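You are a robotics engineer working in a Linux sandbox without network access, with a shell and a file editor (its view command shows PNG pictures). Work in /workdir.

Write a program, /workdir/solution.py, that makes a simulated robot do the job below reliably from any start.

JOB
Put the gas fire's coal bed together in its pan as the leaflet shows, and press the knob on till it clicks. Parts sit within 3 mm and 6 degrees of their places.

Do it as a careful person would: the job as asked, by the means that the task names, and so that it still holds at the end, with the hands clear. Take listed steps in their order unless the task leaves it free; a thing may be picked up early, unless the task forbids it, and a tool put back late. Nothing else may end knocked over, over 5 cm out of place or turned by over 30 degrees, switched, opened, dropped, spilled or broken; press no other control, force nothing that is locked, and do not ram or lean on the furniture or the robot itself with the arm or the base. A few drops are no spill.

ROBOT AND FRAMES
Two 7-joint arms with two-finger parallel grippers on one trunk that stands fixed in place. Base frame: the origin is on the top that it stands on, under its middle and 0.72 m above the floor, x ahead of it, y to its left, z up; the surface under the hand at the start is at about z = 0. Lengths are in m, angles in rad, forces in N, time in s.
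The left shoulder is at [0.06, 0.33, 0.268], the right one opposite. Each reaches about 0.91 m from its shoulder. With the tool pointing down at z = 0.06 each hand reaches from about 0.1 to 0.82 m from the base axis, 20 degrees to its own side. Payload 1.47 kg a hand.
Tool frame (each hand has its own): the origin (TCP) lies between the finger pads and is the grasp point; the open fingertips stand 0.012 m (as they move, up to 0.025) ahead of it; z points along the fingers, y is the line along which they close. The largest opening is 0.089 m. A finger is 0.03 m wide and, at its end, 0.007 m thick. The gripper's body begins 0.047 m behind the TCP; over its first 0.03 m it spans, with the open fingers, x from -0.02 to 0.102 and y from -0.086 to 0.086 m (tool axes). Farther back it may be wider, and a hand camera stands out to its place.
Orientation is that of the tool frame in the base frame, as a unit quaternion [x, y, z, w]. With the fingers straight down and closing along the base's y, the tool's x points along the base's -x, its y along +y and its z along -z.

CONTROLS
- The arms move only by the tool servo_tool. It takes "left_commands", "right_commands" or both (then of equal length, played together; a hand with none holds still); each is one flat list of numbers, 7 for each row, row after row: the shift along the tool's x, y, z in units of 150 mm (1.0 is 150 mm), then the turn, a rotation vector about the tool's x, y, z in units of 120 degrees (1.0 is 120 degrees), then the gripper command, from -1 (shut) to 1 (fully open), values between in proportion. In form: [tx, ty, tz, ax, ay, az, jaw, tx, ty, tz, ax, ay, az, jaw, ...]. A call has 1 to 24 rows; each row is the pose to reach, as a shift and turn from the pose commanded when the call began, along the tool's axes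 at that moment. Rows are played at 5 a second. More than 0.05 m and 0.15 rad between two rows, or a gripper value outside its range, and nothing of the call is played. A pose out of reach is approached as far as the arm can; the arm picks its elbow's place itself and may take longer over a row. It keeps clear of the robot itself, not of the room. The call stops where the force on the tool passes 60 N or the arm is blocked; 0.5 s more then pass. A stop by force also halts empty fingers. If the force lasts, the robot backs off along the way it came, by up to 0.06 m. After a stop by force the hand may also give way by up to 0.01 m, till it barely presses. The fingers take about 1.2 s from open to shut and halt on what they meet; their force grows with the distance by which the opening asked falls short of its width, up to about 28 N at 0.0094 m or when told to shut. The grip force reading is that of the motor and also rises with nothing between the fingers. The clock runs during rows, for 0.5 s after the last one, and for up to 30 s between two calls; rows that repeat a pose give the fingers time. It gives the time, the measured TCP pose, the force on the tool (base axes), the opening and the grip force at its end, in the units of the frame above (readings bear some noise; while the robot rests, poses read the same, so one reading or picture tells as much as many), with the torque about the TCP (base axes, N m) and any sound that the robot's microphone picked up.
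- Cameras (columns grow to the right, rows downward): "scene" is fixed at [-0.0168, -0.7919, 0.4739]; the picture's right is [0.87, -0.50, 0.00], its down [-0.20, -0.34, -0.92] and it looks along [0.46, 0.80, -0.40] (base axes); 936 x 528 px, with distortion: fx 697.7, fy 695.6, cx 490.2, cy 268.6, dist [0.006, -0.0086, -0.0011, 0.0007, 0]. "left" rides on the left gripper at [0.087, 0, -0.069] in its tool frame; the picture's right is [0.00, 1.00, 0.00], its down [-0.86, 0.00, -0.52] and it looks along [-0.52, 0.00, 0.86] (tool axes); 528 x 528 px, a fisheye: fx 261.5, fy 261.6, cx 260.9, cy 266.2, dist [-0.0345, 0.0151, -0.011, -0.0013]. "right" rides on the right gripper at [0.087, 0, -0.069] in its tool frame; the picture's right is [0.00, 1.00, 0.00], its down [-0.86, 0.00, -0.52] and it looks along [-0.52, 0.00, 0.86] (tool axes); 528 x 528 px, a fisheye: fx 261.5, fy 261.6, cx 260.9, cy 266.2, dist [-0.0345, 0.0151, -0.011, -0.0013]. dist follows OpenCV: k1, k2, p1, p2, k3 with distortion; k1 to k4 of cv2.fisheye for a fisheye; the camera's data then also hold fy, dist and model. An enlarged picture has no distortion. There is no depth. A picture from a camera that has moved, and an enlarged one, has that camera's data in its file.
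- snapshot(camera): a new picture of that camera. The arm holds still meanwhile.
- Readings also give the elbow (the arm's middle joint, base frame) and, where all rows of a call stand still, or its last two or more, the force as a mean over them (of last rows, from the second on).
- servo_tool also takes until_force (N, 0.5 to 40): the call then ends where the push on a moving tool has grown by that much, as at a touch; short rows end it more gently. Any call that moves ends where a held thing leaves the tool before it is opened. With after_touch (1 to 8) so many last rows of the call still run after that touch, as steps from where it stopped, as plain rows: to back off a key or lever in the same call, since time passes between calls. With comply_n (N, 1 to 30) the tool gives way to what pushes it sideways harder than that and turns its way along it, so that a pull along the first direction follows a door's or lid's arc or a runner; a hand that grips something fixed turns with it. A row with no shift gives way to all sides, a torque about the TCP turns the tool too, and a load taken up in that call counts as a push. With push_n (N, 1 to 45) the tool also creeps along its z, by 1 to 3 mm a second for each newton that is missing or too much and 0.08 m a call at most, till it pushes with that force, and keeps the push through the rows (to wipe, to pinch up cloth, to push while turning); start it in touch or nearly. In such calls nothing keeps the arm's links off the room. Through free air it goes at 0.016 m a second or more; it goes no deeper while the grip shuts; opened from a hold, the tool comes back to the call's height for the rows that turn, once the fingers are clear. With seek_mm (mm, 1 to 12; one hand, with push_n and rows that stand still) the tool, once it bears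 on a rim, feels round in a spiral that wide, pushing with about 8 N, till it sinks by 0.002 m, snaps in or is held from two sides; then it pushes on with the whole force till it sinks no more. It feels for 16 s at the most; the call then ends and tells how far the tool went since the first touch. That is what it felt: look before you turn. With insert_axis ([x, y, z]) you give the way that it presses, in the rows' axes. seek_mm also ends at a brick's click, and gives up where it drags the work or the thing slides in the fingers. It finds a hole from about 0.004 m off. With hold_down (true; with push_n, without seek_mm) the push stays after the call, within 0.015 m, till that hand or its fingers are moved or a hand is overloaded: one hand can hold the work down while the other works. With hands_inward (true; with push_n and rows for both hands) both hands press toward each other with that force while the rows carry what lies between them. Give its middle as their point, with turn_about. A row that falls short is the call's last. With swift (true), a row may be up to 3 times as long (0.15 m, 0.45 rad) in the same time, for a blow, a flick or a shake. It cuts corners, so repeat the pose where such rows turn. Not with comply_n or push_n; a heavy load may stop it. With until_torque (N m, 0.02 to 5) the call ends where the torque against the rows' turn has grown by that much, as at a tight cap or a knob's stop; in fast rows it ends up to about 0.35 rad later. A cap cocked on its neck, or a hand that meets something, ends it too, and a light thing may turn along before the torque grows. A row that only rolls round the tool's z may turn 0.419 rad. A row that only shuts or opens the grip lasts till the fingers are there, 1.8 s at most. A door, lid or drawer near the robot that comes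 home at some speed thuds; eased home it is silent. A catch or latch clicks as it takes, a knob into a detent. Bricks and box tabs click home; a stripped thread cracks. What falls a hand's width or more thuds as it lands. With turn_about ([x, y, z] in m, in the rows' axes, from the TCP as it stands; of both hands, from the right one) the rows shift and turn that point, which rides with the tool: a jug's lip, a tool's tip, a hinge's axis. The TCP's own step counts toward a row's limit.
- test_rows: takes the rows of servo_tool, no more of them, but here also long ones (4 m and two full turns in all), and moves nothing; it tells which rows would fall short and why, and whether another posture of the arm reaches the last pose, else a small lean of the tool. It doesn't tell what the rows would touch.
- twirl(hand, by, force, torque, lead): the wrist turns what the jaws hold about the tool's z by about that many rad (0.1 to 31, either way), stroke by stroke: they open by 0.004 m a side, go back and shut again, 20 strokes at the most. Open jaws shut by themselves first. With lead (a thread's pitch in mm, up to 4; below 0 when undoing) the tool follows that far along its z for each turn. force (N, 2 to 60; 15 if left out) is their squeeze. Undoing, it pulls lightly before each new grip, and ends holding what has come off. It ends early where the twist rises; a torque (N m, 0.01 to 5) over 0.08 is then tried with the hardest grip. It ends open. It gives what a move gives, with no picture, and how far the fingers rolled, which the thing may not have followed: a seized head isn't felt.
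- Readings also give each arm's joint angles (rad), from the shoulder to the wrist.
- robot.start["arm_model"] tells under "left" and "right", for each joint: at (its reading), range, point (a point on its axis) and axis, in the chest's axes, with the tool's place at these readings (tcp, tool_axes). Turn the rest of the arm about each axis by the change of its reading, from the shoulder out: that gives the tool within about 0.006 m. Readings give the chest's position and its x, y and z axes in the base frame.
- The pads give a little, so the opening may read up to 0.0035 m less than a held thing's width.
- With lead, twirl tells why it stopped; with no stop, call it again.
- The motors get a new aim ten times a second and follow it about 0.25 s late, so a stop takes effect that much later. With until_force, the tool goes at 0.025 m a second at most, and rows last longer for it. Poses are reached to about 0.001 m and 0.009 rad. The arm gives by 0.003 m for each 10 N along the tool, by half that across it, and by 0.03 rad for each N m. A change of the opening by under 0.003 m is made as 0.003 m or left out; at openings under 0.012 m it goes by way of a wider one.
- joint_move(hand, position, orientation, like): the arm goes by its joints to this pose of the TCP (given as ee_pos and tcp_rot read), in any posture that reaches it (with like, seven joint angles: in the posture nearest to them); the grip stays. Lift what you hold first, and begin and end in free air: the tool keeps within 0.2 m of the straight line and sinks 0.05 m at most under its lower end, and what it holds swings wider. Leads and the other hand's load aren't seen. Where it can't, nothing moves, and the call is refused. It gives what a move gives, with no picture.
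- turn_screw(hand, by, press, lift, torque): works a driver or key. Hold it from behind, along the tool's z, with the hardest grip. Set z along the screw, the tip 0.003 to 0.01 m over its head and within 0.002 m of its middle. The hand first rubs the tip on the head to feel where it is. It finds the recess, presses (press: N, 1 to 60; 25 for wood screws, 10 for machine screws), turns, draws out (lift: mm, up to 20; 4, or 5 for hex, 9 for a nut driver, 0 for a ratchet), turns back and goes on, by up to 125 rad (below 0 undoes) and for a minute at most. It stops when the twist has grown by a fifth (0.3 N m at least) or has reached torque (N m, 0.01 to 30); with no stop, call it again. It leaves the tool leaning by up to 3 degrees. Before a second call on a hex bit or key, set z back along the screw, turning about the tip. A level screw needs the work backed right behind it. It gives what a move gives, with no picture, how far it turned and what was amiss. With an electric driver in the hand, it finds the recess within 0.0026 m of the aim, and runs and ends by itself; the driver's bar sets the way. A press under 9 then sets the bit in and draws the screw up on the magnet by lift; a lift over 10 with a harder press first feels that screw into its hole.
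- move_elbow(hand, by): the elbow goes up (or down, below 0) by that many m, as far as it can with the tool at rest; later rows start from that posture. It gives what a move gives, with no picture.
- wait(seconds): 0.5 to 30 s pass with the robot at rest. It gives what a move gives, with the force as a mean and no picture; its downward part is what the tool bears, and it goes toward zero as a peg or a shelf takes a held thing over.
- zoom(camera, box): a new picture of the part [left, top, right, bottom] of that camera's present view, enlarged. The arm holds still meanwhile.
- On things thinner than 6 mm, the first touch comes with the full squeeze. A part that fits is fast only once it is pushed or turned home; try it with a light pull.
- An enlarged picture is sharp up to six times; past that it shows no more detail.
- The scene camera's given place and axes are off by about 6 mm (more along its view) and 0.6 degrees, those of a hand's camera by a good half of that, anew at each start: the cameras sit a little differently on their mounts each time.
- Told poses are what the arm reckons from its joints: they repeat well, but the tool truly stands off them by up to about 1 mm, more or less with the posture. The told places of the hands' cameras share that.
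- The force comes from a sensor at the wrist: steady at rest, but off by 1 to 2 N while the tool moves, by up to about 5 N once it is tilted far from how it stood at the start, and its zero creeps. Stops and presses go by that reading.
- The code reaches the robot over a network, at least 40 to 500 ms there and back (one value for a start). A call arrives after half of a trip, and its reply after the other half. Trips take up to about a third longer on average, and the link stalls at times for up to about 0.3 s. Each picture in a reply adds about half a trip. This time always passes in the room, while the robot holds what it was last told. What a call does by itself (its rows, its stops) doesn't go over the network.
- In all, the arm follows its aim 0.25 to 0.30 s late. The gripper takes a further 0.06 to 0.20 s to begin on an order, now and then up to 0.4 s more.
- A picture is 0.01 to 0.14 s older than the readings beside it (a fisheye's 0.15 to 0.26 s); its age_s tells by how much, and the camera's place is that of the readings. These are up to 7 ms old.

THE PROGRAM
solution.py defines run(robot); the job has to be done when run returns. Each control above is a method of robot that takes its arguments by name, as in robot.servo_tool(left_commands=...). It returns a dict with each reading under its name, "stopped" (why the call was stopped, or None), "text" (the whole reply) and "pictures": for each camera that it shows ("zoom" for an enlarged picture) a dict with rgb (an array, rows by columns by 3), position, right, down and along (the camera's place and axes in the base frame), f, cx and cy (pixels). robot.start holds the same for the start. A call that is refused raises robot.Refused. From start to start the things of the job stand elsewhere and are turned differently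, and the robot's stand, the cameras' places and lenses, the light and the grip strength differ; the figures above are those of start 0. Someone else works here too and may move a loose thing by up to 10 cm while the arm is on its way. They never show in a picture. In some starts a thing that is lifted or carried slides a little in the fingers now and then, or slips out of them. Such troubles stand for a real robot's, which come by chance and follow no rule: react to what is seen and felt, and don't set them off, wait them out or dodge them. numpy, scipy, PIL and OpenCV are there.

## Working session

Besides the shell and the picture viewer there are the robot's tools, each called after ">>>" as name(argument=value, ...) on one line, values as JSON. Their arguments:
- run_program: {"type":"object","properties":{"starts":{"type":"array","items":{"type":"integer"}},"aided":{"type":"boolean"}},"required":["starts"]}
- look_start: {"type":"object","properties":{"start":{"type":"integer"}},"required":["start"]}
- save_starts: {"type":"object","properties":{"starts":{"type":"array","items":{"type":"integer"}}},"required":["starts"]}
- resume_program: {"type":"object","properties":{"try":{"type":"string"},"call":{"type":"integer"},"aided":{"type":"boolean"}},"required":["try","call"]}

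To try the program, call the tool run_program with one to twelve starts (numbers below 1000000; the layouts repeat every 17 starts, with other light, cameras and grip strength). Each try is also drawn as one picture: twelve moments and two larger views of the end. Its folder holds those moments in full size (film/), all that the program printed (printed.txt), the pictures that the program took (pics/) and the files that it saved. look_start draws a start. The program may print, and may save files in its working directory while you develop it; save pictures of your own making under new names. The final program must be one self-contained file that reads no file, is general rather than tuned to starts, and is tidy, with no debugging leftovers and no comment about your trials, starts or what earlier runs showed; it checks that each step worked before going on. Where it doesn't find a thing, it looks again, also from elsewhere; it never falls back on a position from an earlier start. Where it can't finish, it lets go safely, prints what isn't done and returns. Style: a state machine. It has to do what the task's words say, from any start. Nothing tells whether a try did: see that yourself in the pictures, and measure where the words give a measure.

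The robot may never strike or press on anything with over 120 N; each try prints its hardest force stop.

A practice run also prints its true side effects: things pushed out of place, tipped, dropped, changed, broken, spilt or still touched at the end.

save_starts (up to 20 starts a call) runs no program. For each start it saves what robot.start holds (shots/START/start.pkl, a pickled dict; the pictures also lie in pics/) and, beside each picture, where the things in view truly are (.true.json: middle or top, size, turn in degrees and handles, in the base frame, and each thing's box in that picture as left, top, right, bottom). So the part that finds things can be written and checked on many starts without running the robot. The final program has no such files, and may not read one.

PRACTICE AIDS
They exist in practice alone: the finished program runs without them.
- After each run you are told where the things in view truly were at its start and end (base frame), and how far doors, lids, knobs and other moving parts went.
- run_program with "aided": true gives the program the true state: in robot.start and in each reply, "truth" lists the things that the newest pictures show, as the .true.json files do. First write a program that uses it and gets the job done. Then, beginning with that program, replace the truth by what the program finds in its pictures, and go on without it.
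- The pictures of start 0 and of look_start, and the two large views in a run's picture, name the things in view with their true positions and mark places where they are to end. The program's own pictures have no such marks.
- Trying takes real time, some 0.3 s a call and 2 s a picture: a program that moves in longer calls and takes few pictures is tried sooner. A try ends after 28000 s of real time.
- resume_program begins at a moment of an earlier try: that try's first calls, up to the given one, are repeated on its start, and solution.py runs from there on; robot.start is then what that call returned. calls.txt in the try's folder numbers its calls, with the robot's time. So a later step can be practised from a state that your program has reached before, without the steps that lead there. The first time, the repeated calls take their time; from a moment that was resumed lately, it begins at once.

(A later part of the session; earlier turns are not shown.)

View /workdir/v/a.png

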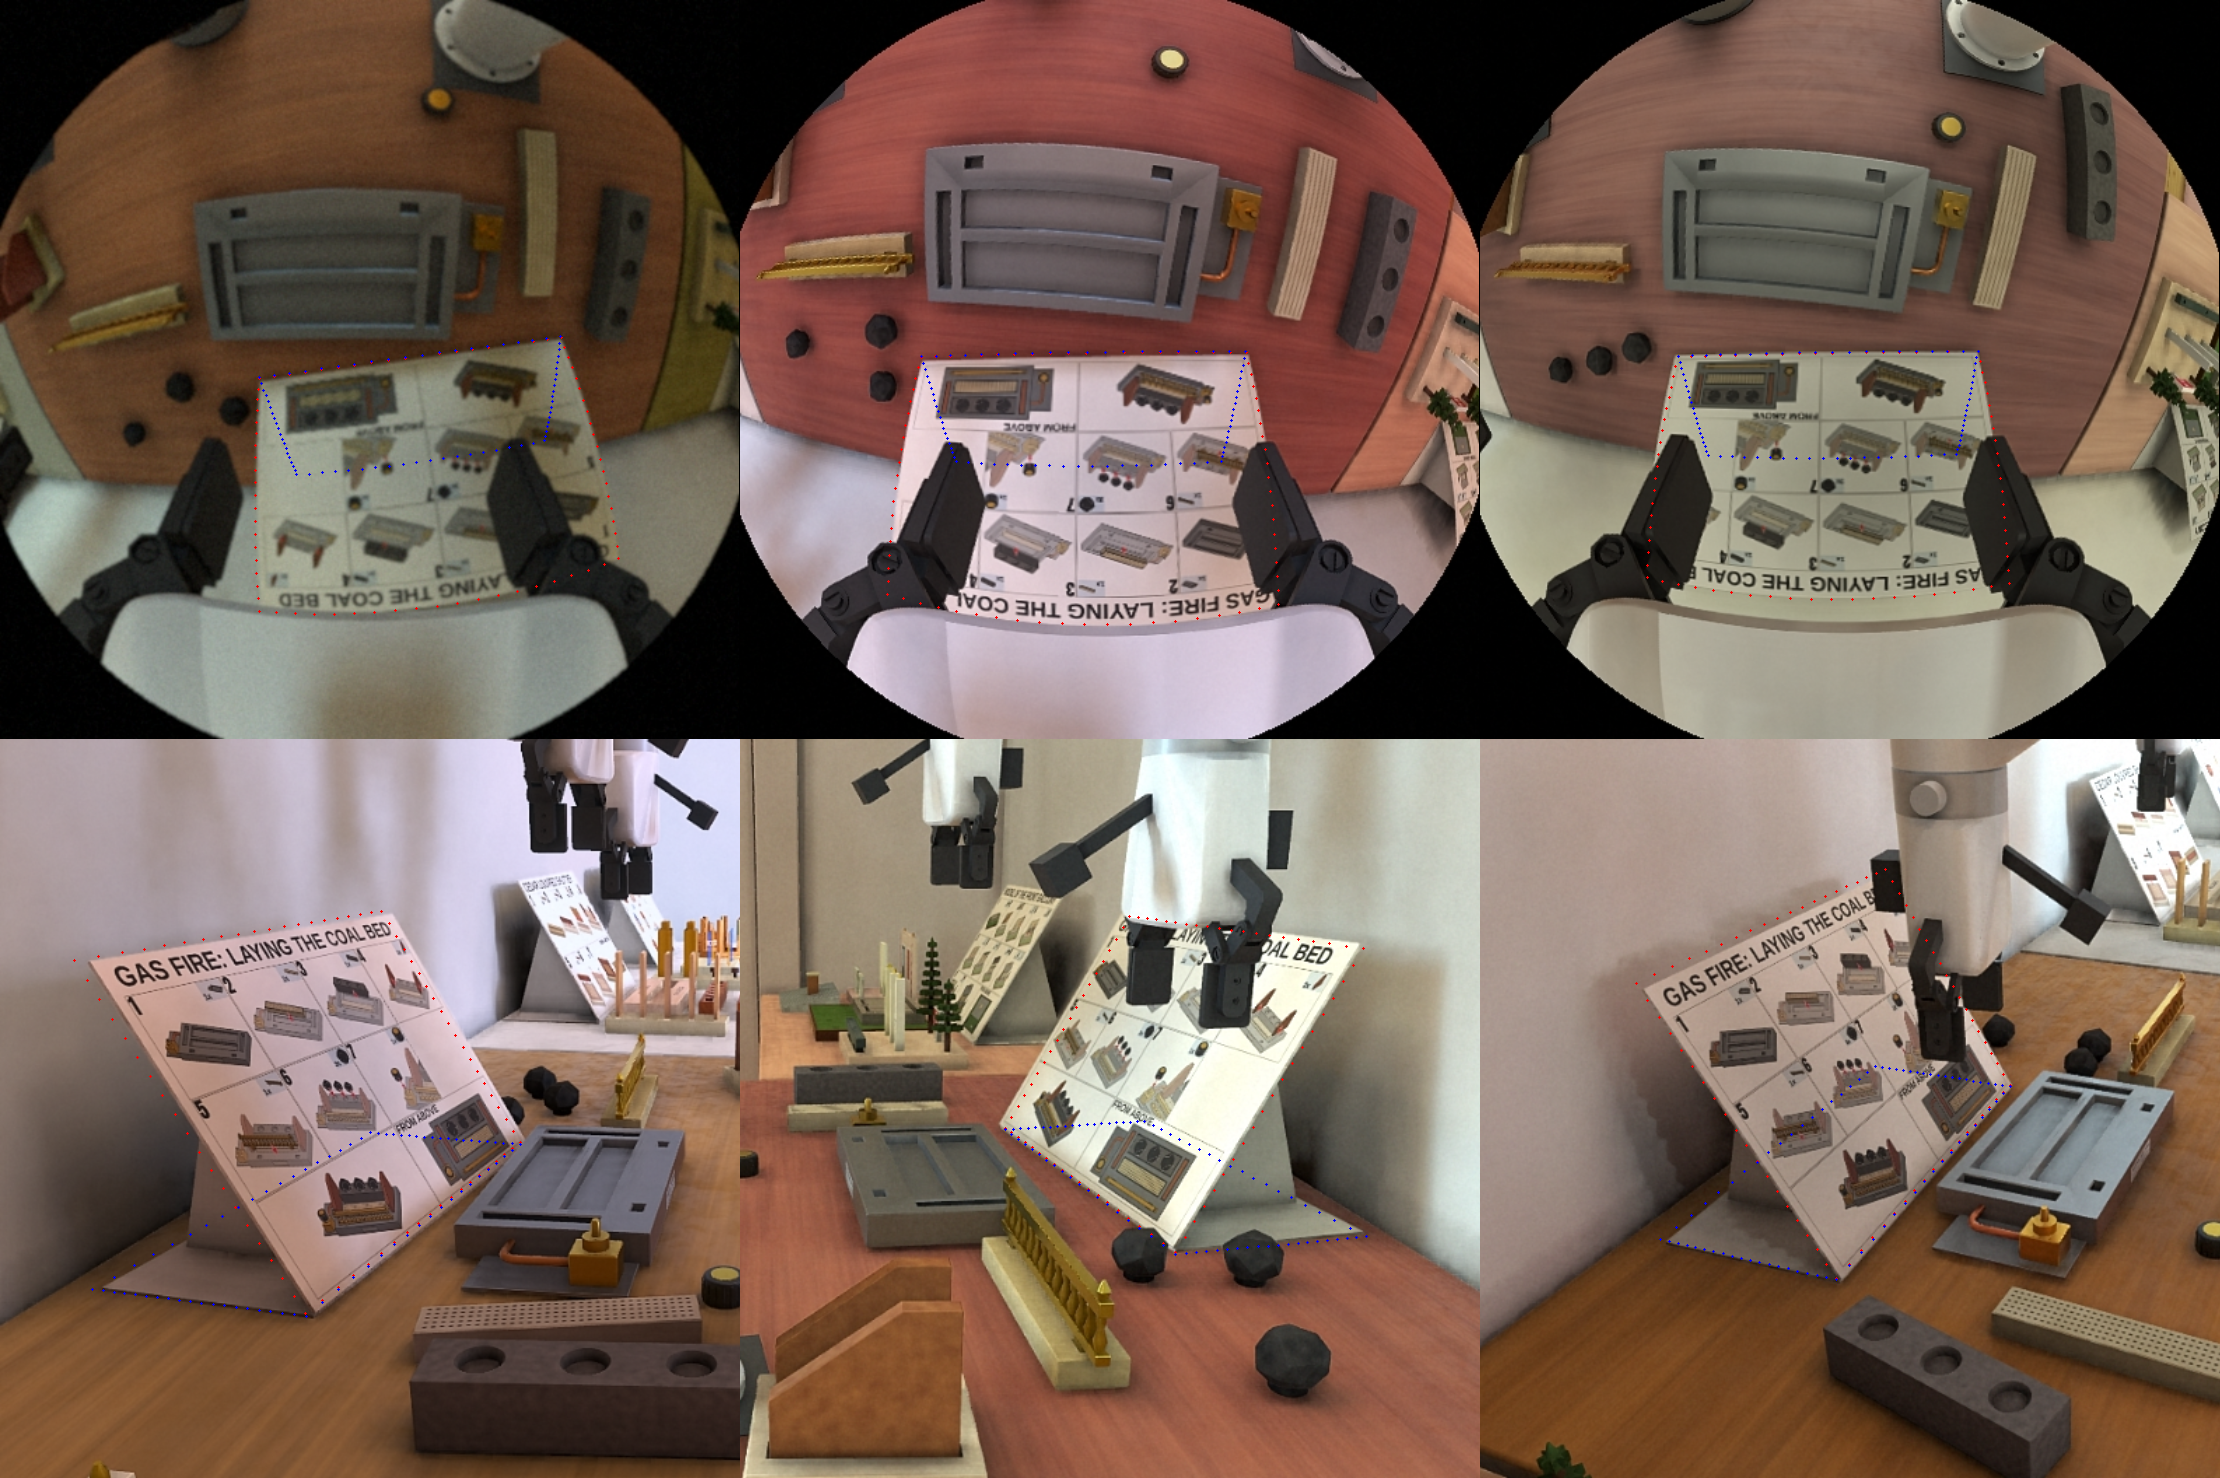

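```bash
cd /workdir && ls -la . src runs && cat src/a_geom.py src/b_kit.py
```

```text
.:
total 592
drwxr-xr-x  8 agent agent   4096 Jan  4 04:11 .
drwxr-xr-x 22 root  root    4096 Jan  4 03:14 ..
-rw-r--r--  1 agent agent   7967 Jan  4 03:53 aided1.py
-rw-r--r--  1 agent agent    762 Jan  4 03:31 cal1.pkl
-rw-r--r--  1 agent agent   1155 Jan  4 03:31 cal1.py
-rw-r--r--  1 agent agent    753 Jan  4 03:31 cal2.py
-rw-r--r--  1 agent agent   2992 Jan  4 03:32 cal3.py
-rw-r--r--  1 agent agent   1106 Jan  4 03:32 cal4.py
-rw-r--r--  1 agent agent   2578 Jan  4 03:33 cal5.py
-rw-r--r--  1 agent agent   1296 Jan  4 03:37 coal1.py
-rw-r--r--  1 agent agent   1603 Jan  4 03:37 coal2.py
-rw-r--r--  1 agent agent    987 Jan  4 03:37 coal_22.pkl
-rw-r--r--  1 agent agent   1011 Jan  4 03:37 coal_23.pkl
-rw-r--r--  1 agent agent   1035 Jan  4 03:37 coal_24.pkl
-rw-r--r--  1 agent agent   1059 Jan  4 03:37 coal_25.pkl
-rw-r--r--  1 agent agent   1083 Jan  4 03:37 coal_26.pkl
-rw-r--r--  1 agent agent   1107 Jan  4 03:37 coal_27.pkl
-rw-r--r--  1 agent agent   1131 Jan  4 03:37 coal_28.pkl
-rw-r--r--  1 agent agent   1155 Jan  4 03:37 coal_29.pkl
-rw-r--r--  1 agent agent   1179 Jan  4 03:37 coal_30.pkl
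-rw-r--r--  1 agent agent   1203 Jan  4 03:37 coal_31.pkl
-rw-r--r--  1 agent agent   1227 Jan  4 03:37 coal_32.pkl
-rw-r--r--  1 agent agent   1251 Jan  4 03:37 coal_33.pkl
-rw-r--r--  1 agent agent   1275 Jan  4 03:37 coal_34.pkl
-rw-r--r--  1 agent agent   1299 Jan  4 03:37 coal_35.pkl
-rw-r--r--  1 agent agent   1323 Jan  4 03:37 coal_36.pkl
-rw-r--r--  1 agent agent   1347 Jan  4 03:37 coal_37.pkl
-rw-r--r--  1 agent agent   1371 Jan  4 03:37 coal_38.pkl
-rw-r--r--  1 agent agent   1395 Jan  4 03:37 coal_39.pkl
-rw-r--r--  1 agent agent   1419 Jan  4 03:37 coal_40.pkl
-rw-r--r--  1 agent agent   1443 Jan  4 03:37 coal_41.pkl
-rw-r--r--  1 agent agent   1467 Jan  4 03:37 coal_42.pkl
-rw-r--r--  1 agent agent   1491 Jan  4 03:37 coal_43.pkl
-rw-r--r--  1 agent agent 301534 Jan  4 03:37 coalsil.pkl
-rw-r--r--  1 agent agent   1391 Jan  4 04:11 col.py
-rw-r--r--  1 agent agent   2847 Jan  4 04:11 dev.py
-rw-r--r--  1 agent agent   1516 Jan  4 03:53 devlog.py
-rw-r--r--  1 agent agent   3028 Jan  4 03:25 explib.py
-rw-r--r--  1 agent agent   1001 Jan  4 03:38 fing.py
-rw-r--r--  1 agent agent  37256 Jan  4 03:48 layouts.pkl
-rw-r--r--  1 agent agent    984 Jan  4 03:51 leaf1.py
-rw-r--r--  1 agent agent    506 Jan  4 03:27 lsheet.py
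-rw-r--r--  1 agent agent    555 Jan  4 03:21 mont.py
-rw-r--r--  1 agent agent    196 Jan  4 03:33 mountR.pkl
drwxr-xr-x  2 agent agent   4096 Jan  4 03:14 pics
-rw-r--r--  1 agent agent    940 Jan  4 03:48 reach.py
-rw-r--r--  1 agent agent   4820 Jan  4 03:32 rel.pkl
drwxr-xr-x 25 agent agent   4096 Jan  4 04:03 runs
-rw-r--r--  1 agent agent    589 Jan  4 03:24 sheet.py
drwxr-xr-x 19 agent agent   4096 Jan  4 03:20 shots
-rw-r--r--  1 agent agent  38538 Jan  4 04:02 solution.py
drwxr-xr-x  2 agent agent   4096 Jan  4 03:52 src
drwxr-xr-x  3 agent agent   4096 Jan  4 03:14 start0
-rw-r--r--  1 agent agent    715 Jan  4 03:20 tab.py
drwxr-xr-x  2 agent agent   4096 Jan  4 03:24 v

runs:
total 100
drwxr-xr-x 25 agent agent 4096 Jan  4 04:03 .
drwxr-xr-x  8 agent agent 4096 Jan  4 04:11 ..
drwxr-xr-x  3 agent agent 4096 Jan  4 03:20 002_start1
drwxr-xr-x  4 agent agent 4096 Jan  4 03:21 003_start2
drwxr-xr-x  4 agent agent 4096 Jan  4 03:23 004_start15
drwxr-xr-x  4 agent agent 4096 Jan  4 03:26 005_start7
drwxr-xr-x  4 agent agent 4096 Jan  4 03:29 006_start1
drwxr-xr-x  4 agent agent 4096 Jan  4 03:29 006_start7
drwxr-xr-x  4 agent agent 4096 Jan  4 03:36 007_start7
drwxr-xr-x  4 agent agent 4096 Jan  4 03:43 008_start7
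drwxr-xr-x  4 agent agent 4096 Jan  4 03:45 009_start7
drwxr-xr-x  4 agent agent 4096 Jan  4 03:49 010_start12
drwxr-xr-x  4 agent agent 4096 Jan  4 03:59 011_start12
drwxr-xr-x  4 agent agent 4096 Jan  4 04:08 012_start102
drwxr-xr-x  4 agent agent 4096 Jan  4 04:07 012_start103
drwxr-xr-x  4 agent agent 4096 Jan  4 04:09 012_start104
drwxr-xr-x  4 agent agent 4096 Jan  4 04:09 012_start105
drwxr-xr-x  4 agent agent 4096 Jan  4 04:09 012_start106
drwxr-xr-x  4 agent agent 4096 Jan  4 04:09 012_start107
drwxr-xr-x  4 agent agent 4096 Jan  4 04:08 012_start108
drwxr-xr-x  4 agent agent 4096 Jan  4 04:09 012_start109
drwxr-xr-x  4 agent agent 4096 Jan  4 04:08 012_start110
drwxr-xr-x  4 agent agent 4096 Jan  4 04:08 012_start111
drwxr-xr-x  4 agent agent 4096 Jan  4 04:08 012_start112
drwxr-xr-x  4 agent agent 4096 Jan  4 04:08 012_start113

src:
total 44
drwxr-xr-x 2 agent agent 4096 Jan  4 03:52 .
drwxr-xr-x 8 agent agent 4096 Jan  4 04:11 ..
-rw-r--r-- 1 agent agent 4210 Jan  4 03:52 a_geom.py
-rw-r--r-- 1 agent agent 7949 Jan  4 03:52 b_kit.py
-rw-r--r-- 1 agent agent 7999 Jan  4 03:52 c_view.py
-rw-r--r-- 1 agent agent 5873 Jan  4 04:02 e_arm.py
-rw-r--r-- 1 agent agent 3024 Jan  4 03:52 f_plan.py
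import functools
import math

import cv2
import numpy as np
from scipy.spatial import ConvexHull
from scipy.spatial.transform import Rotation

MM = 0.001
UP = np.array([0.0, 0.0, 1.0])


# ---------------------------------------------------------------- poses

def pose(t=(0, 0, 0), rotvec=(0, 0, 0)):
    T = np.eye(4)
    T[:3, :3] = cv2.Rodrigues(np.asarray(rotvec, float))[0]
    T[:3, 3] = t
    return T


def flat(x, y, z, yaw):
    return pose((x, y, z), (0, 0, yaw))


def inv(T):
    out = np.eye(4)
    out[:3, :3] = T[:3, :3].T
    out[:3, 3] = -T[:3, :3].T @ T[:3, 3]
    return out


def apply(T, P):
    return np.asarray(P, float) @ T[:3, :3].T + T[:3, 3]


def rotvec_of(T):
    return Rotation.from_matrix(T[:3, :3]).as_rotvec()


def yaw_of(T):
    return math.atan2(T[1, 0], T[0, 0])


def lean_of(T):
    return math.acos(float(np.clip(T[2, 2], -1, 1)))


def wrap(a, period=2 * math.pi):
    return (a + period / 2) % period - period / 2


def shifted(T, d):
    out = T.copy()
    out[:3, 3] += d
    return out


def unit(v):
    v = np.asarray(v, float)
    return v / (np.linalg.norm(v, axis=-1, keepdims=True) + 1e-12)


# ---------------------------------------------------------------- shapes

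def box(x, y, z):
    """Corners of a box; each argument is a (low, high) pair in mm."""
    return np.array([[a, b, c] for a in x for b in y for c in z], float) * MM


def ring(radius, z, x=0.0, y=0.0, n=24):
    a = np.arange(n) * 2 * math.pi / n
    return np.c_[x + radius * np.cos(a), y + radius * np.sin(a), np.full(n, float(z))] * MM


def rectangle(x, y, z):
    return np.array([[x[0], y[0], z], [x[1], y[0], z], [x[1], y[1], z], [x[0], y[1], z]], float) * MM


class Shape:
    """A rigid thing as convex solids and as points along the edges that a camera can see."""

    def __init__(self, spacing=3.0):
        self.spacing = spacing * MM
        self.solids = []
        self.corners = np.zeros((0, 3))
        self.edges = np.zeros((0, 14))

    def edge(self, a, b, face_a, face_b, outline_only, weight):
        length = np.linalg.norm(b - a)
        n = max(1, round(length / self.spacing))
        t = (np.arange(n)[:, None] + 0.5) / n
        rest = np.r_[(b - a) / length, face_a, face_b, outline_only, weight * min(1.0, length / self.spacing)]
        self.edges = np.vstack([self.edges, np.c_[a + t * (b - a), np.tile(rest, (n, 1))]])

    def solid(self, points, weight=1.0, crease=0.6):
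        """Add a convex solid. Edges flatter than `crease` rad count only where they form the outline."""
        hull = ConvexHull(points)
        self.solids.append((points[hull.vertices], np.unique(hull.equations.round(7), axis=0)))
        self.corners = np.vstack([self.corners, points[hull.vertices]])
        for i, (triangle, others) in enumerate(zip(hull.simplices, hull.neighbors)):
            for k, j in enumerate(others):
                face_a, face_b = hull.equations[i, :3], hull.equations[j, :3]
                if j > i and face_a @ face_b < 0.9999 and weight > 0:
                    a, b = points[np.delete(triangle, k)]
                    self.edge(a, b, face_a, face_b, face_a @ face_b > math.cos(crease), weight)
        return self

    def mark(self, points, weight=1.0, face=UP):
        """Add a closed line that lies on a face, such as the rim of a pocket."""
        for a, b in zip(points, np.roll(points, -1, axis=0)):
            self.edge(a, b, face, face, False, weight)
        return self

    def hides(self, eye, points, grow=0.0):
        """Which points (own frame) are hidden from the eye by the solids, grown by so many m."""
        hidden = np.zeros(len(points), bool)
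        for _, planes in self.solids:
            at_eye = planes[:, :3] @ eye + planes[:, 3] - grow
            at_point = points @ planes[:, :3].T + planes[:, 3] - grow
            with np.errstate(divide="ignore", invalid="ignore"):
                cut = at_eye / (at_eye - at_point)
            enter = np.where((at_eye > 0) & (at_point <= 0), cut, 0.0).max(axis=1)
            leave = np.where((at_eye <= 0) & (at_point > 0), cut, 1.0).min(axis=1)
            hidden |= (enter < leave) & ~((at_eye > 0) & (at_point > 0)).any(axis=1)
        return hidden


# ---------------------------------------------------------------- the kit (sizes in mm)

def block(half_x, half_y, height, bevel=0.3):
    return box((bevel - half_x, half_x - bevel), (bevel - half_y, half_y - bevel), (0, height - bevel))


def pan_shape():
    shape = Shape(4).solid(block(145, 85, 34))
    shape.solid(box((-205, -145), (-75, 60), (0, 5)), 0.3)
    shape.solid(box((-194, -162), (-65, -25), (5, 34)), 0.7)
    shape.solid(np.vstack([ring(11, z, -178, -45, 16) for z in (34, 44)]), 0.3)
    shape.solid(np.vstack([ring(4, z, -178, -45, 8) for z in (44, 57)]), 0.0)
    shape.solid(box((-183, -173), (-25, 40), (5, 24)), 0.0)
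    shape.mark(rectangle((-102, 102), (15.5, 69.5), 34), 0.5).mark(rectangle((-102, 102), (-38.5, 3.5), 34), 0.5)
    for side in (-1, 1):
        shape.mark(rectangle((113 * side, 131 * side), (-38, 70), 34), 0.5)
        shape.mark(rectangle((80 * side, 100 * side), (-73.5, -59.5), 34), 0.5)
    return shape


def leaflet_shape():
    board = [[x, y + d, z] for x in (-210, 210) for y, z in ((-96, 2), (54, 265)) for d in (0, 3)]
    shape = Shape(10).solid(np.array(board) * MM)
    shape.solid(box((-210, 210), (-92, 96), (0, 3)), 0.0)
    prop = [[x, y, z] for x in (-190, 190) for y, z in ((-88, 3), (50, 3), (20, 190))]
    return shape.solid(np.array(prop) * MM, 0.0)


def support_shape():
    shape = Shape().solid(block(100, 25, 50, 0.4))
    for x in (-64, 0, 64):
        shape.mark(ring(15.4, 50, x), 0.6)
    return shape


def cheek_shape():
    outline = ((-51.7, 0), (51.7, 0), (51.7, 99.7), (20, 99.7), (-51.7, 48))
    return Shape().solid(np.array([[x, y, z] for x in (-6.8, 6.8) for y, z in outline]) * MM, crease=0.5)


def fret_shape():
    shape = Shape()
    for z in ((16.2, 23.8), (50.2, 59.8)):
        shape.solid(box((-124.8, 124.8), (-4.8, 4.8), z))
    for side in (-1, 1):
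        shape.solid(box((82 * side, 98 * side), (-4.8, 4.8), (0, 16)), 0.5)
        finial = [ring(r, z, 117 * side, n=12) for r, z in ((3, 60), (5, 65), (1, 73))]
        shape.solid(np.vstack(finial), 1.0, crease=3)
    return shape


def coal_shape():
    lump = [[18.9, 13.2, 13.5], [23.4, -0.6, 14.1], [-5.1, 22.3, 15.3], [11.7, -19.7, 15.4], [-20.4, 10.9, 15.5],
            [-23.1, -1.4, 15.8], [-7.9, -21.5, 17.8], [-10.0, -21.0, 19.1], [22.1, -7.1, 26.6], [-22.0, 7.0, 27.2],
            [-1.7, 22.7, 28.4], [0.2, 22.9, 28.7], [-2.9, -22.9, 29.1], [-19.3, -12.8, 29.2], [-19.9, -11.2, 30.0],
            [20.1, 11.1, 30.0], [-4.5, -22.3, 30.7], [-13.2, 0.7, 37.4], [15.3, -2.5, 37.9], [9.0, 10.5, 39.1],
            [14.3, 0.4, 39.3], [-2.5, -14.6, 40.4], [-6.7, 11.9, 40.9], [-3.5, -12.5, 42.0]]
    shape = Shape(1.5).solid(np.vstack([np.array(lump) * MM, ring(12, 8, n=8)]), crease=3)
    return shape.solid(np.vstack([ring(12, z, n=12) for z in (0, 8)]), 0.5, crease=3)


def knob_shape():
    body = np.vstack([ring(16.6, 0), ring(16.6, 19.5), ring(14.5, 22)])
    return Shape(1.5).solid(body, 0.6, crease=3).mark(ring(11.2, 22), 1.5)


class Kind:
    """A sort of thing. `turns` tells in how many turns about its upright it is the same (0: in any).

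    Parts also have their `width` between the fingers, the `depth` of their seat, and `grips`:
    the fingertips' middle in the part's frame (mm), the camera's heading and the tool's lean (degrees)."""

    def __init__(self, name, shape, turns, width=0, depth=0, grips=()):
        self.name, self.shape, self.turns = name, shape, turns
        self.width, self.depth, self.grips = width * MM, depth * MM, grips
        self.middle = (shape.corners.min(axis=0) + shape.corners.max(axis=0)) / 2
        self.radius = np.linalg.norm(shape.corners - self.middle, axis=1).max()
        self.bulk = Shape().solid(shape.corners, 0.0) if name == "brass fret" else shape


def grips(points, headings, leans):
    return [(point, heading, lean) for point in points for heading in headings for lean in leans]


ALL_ROUND = range(0, 360, 15)
PAN = Kind("burner pan", pan_shape(), 1)
LEAFLET = Kind("leaflet", leaflet_shape(), 1)
RACK = Kind("cheek rack", Shape().solid(block(55, 65, 22)), 2)
STAND = Kind("fret stand", Shape().solid(block(110, 25, 22)), 2)
PLAQUE = Kind("burner plaque", Shape().solid(block(100, 19, 26)), 2, 38, 10,
              grips([(0, 0, 14)], (0, 180), (0, -15)))
SUPPORT = Kind("coal support", support_shape(), 2, 50, 10, grips([(0, 0, 27)], (0, 180), (0, -15)))
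CHEEK = Kind("side cheek", cheek_shape(), 1, 14, 16, grips([(0, 14, 62)], (90, 270), (0, -15, 15, 25)))
FRET = Kind("brass fret", fret_shape(), 2, 10, 16, grips([(0, 0, 36)], (0, 180), (-12,)))
COAL = Kind("moulded coal", coal_shape(), 0, 46, 8, grips([(0, 0, 11)], ALL_ROUND, (0, -20)))
KNOB = Kind("valve knob", knob_shape(), 0, 34, 14, grips([(0, 0, 5)], ALL_ROUND, (0, -20, 15, 25, 32)))

# The leaflet's steps in their order: the part, and where its foot sits in the pan's frame.
STEPS = [(kind, pose(np.array(foot) * MM)) for kind, foot in (
    (PLAQUE, (0, -17.5, 24)), (SUPPORT, (0, 42.5, 24)), (CHEEK, (-122, 16, 18)), (CHEEK, (122, 16, 18)),
    (FRET, (0, -66.5, 18)), (COAL, (0, 42.5, 66)), (COAL, (-64, 42.5, 66)), (COAL, (64, 42.5, 66)),
    (KNOB, (-178, -45, 44)))]


class Thing:
    def __init__(self, kind, where):
        self.kind, self.pose = kind, where

    @property
    def middle(self):
        return apply(self.pose, self.kind.middle)

    def gap(self, points):
        """A lower bound of the distance from these points to the thing."""
        own = apply(inv(self.pose), points)
        far = np.linalg.norm(own - self.kind.middle, axis=1) - self.kind.radius
        own = own[far < 0.04]
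        if not len(own):
            return far.min()
        return min((own @ planes[:, :3].T + planes[:, 3]).max(axis=1).min() for _, planes in self.kind.bulk.solids)


# ---------------------------------------------------------------- the hand (tool frame)

FULL_OPENING = 0.0889
TOOL_DOWN = np.diag([1.0, -1.0, -1.0, 1.0])


def fingertip(opening):
    """How far the fingertips stand ahead of the TCP; the fingers swing on links."""
    return math.sqrt(0.055 ** 2 - (0.035465 - (FULL_OPENING - opening) / 2) ** 2) - 0.030039


def tool_pose(point, heading, lean=0.0):
    """The tool pointing down with its camera toward `heading`; a positive lean brings the camera lower."""
    return flat(*point, heading) @ pose(rotvec=(0, lean, 0)) @ TOOL_DOWN


FINGER_BACK = ((7, 0), (7, 9), (8, 18), (13, 24), (15, 36), (21, 44), (29, 51), (37, 58), (42, 70))


@functools.lru_cache(maxsize=None)
def hand_points(opening_mm):
    """Points on the fingers, and points on the rest of the hand."""
    half, tip = opening_mm / 2, fingertip(opening_mm * MM) / MM
    outline = FINGER_BACK + ((0, 0), (0, 12), (0, 24))
    fingers = [[x, side * (half + out), tip - back]
               for side in (-1, 1) for x in (-15, -5, 5, 15) for out, back in outline]
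    body = [[x, y, -47] for x in np.linspace(-30, 30, 6) for y in np.linspace(-55, 55, 10)]
    body += [[x, y, z] for z in (-70, -100, -130) for x in (-38, 0, 38) for y in (-58, -29, 0, 29, 58)]
    camera = [[x, y, z] for x, z in ((50, -80), (62, -72), (74, -64), (86, -58), (98, -52), (106, -64), (112, -78))
              for y in (-14, 0, 14)]
    wrist = np.vstack([ring(52, z, n=12) for z in (-160, -200, -240, -280)])
    return np.array(fingers) * MM, np.vstack([np.array(body + camera) * MM, wrist])


@functools.lru_cache(maxsize=None)
def hand_screen(opening_mm):
    """What the hand hides from its own camera."""
    half, tip = opening_mm / 2, fingertip(opening_mm * MM) / MM
    shape = Shape().solid(box((-36, 36), (-58, 58), (-150, -51)), 0.0)
    for side in (-1, 1):
        for outline in (((0, 0), (8, 0), (15, 24), (15, 38), (0, 38)), ((0, 36), (17, 36), (44, 62), (-8, 80))):
            points = [[x, side * (half + out), tip - back] for x in (-16, 16) for out, back in outline]
            shape.solid(np.array(points) * MM, 0.0)
    return shape
```

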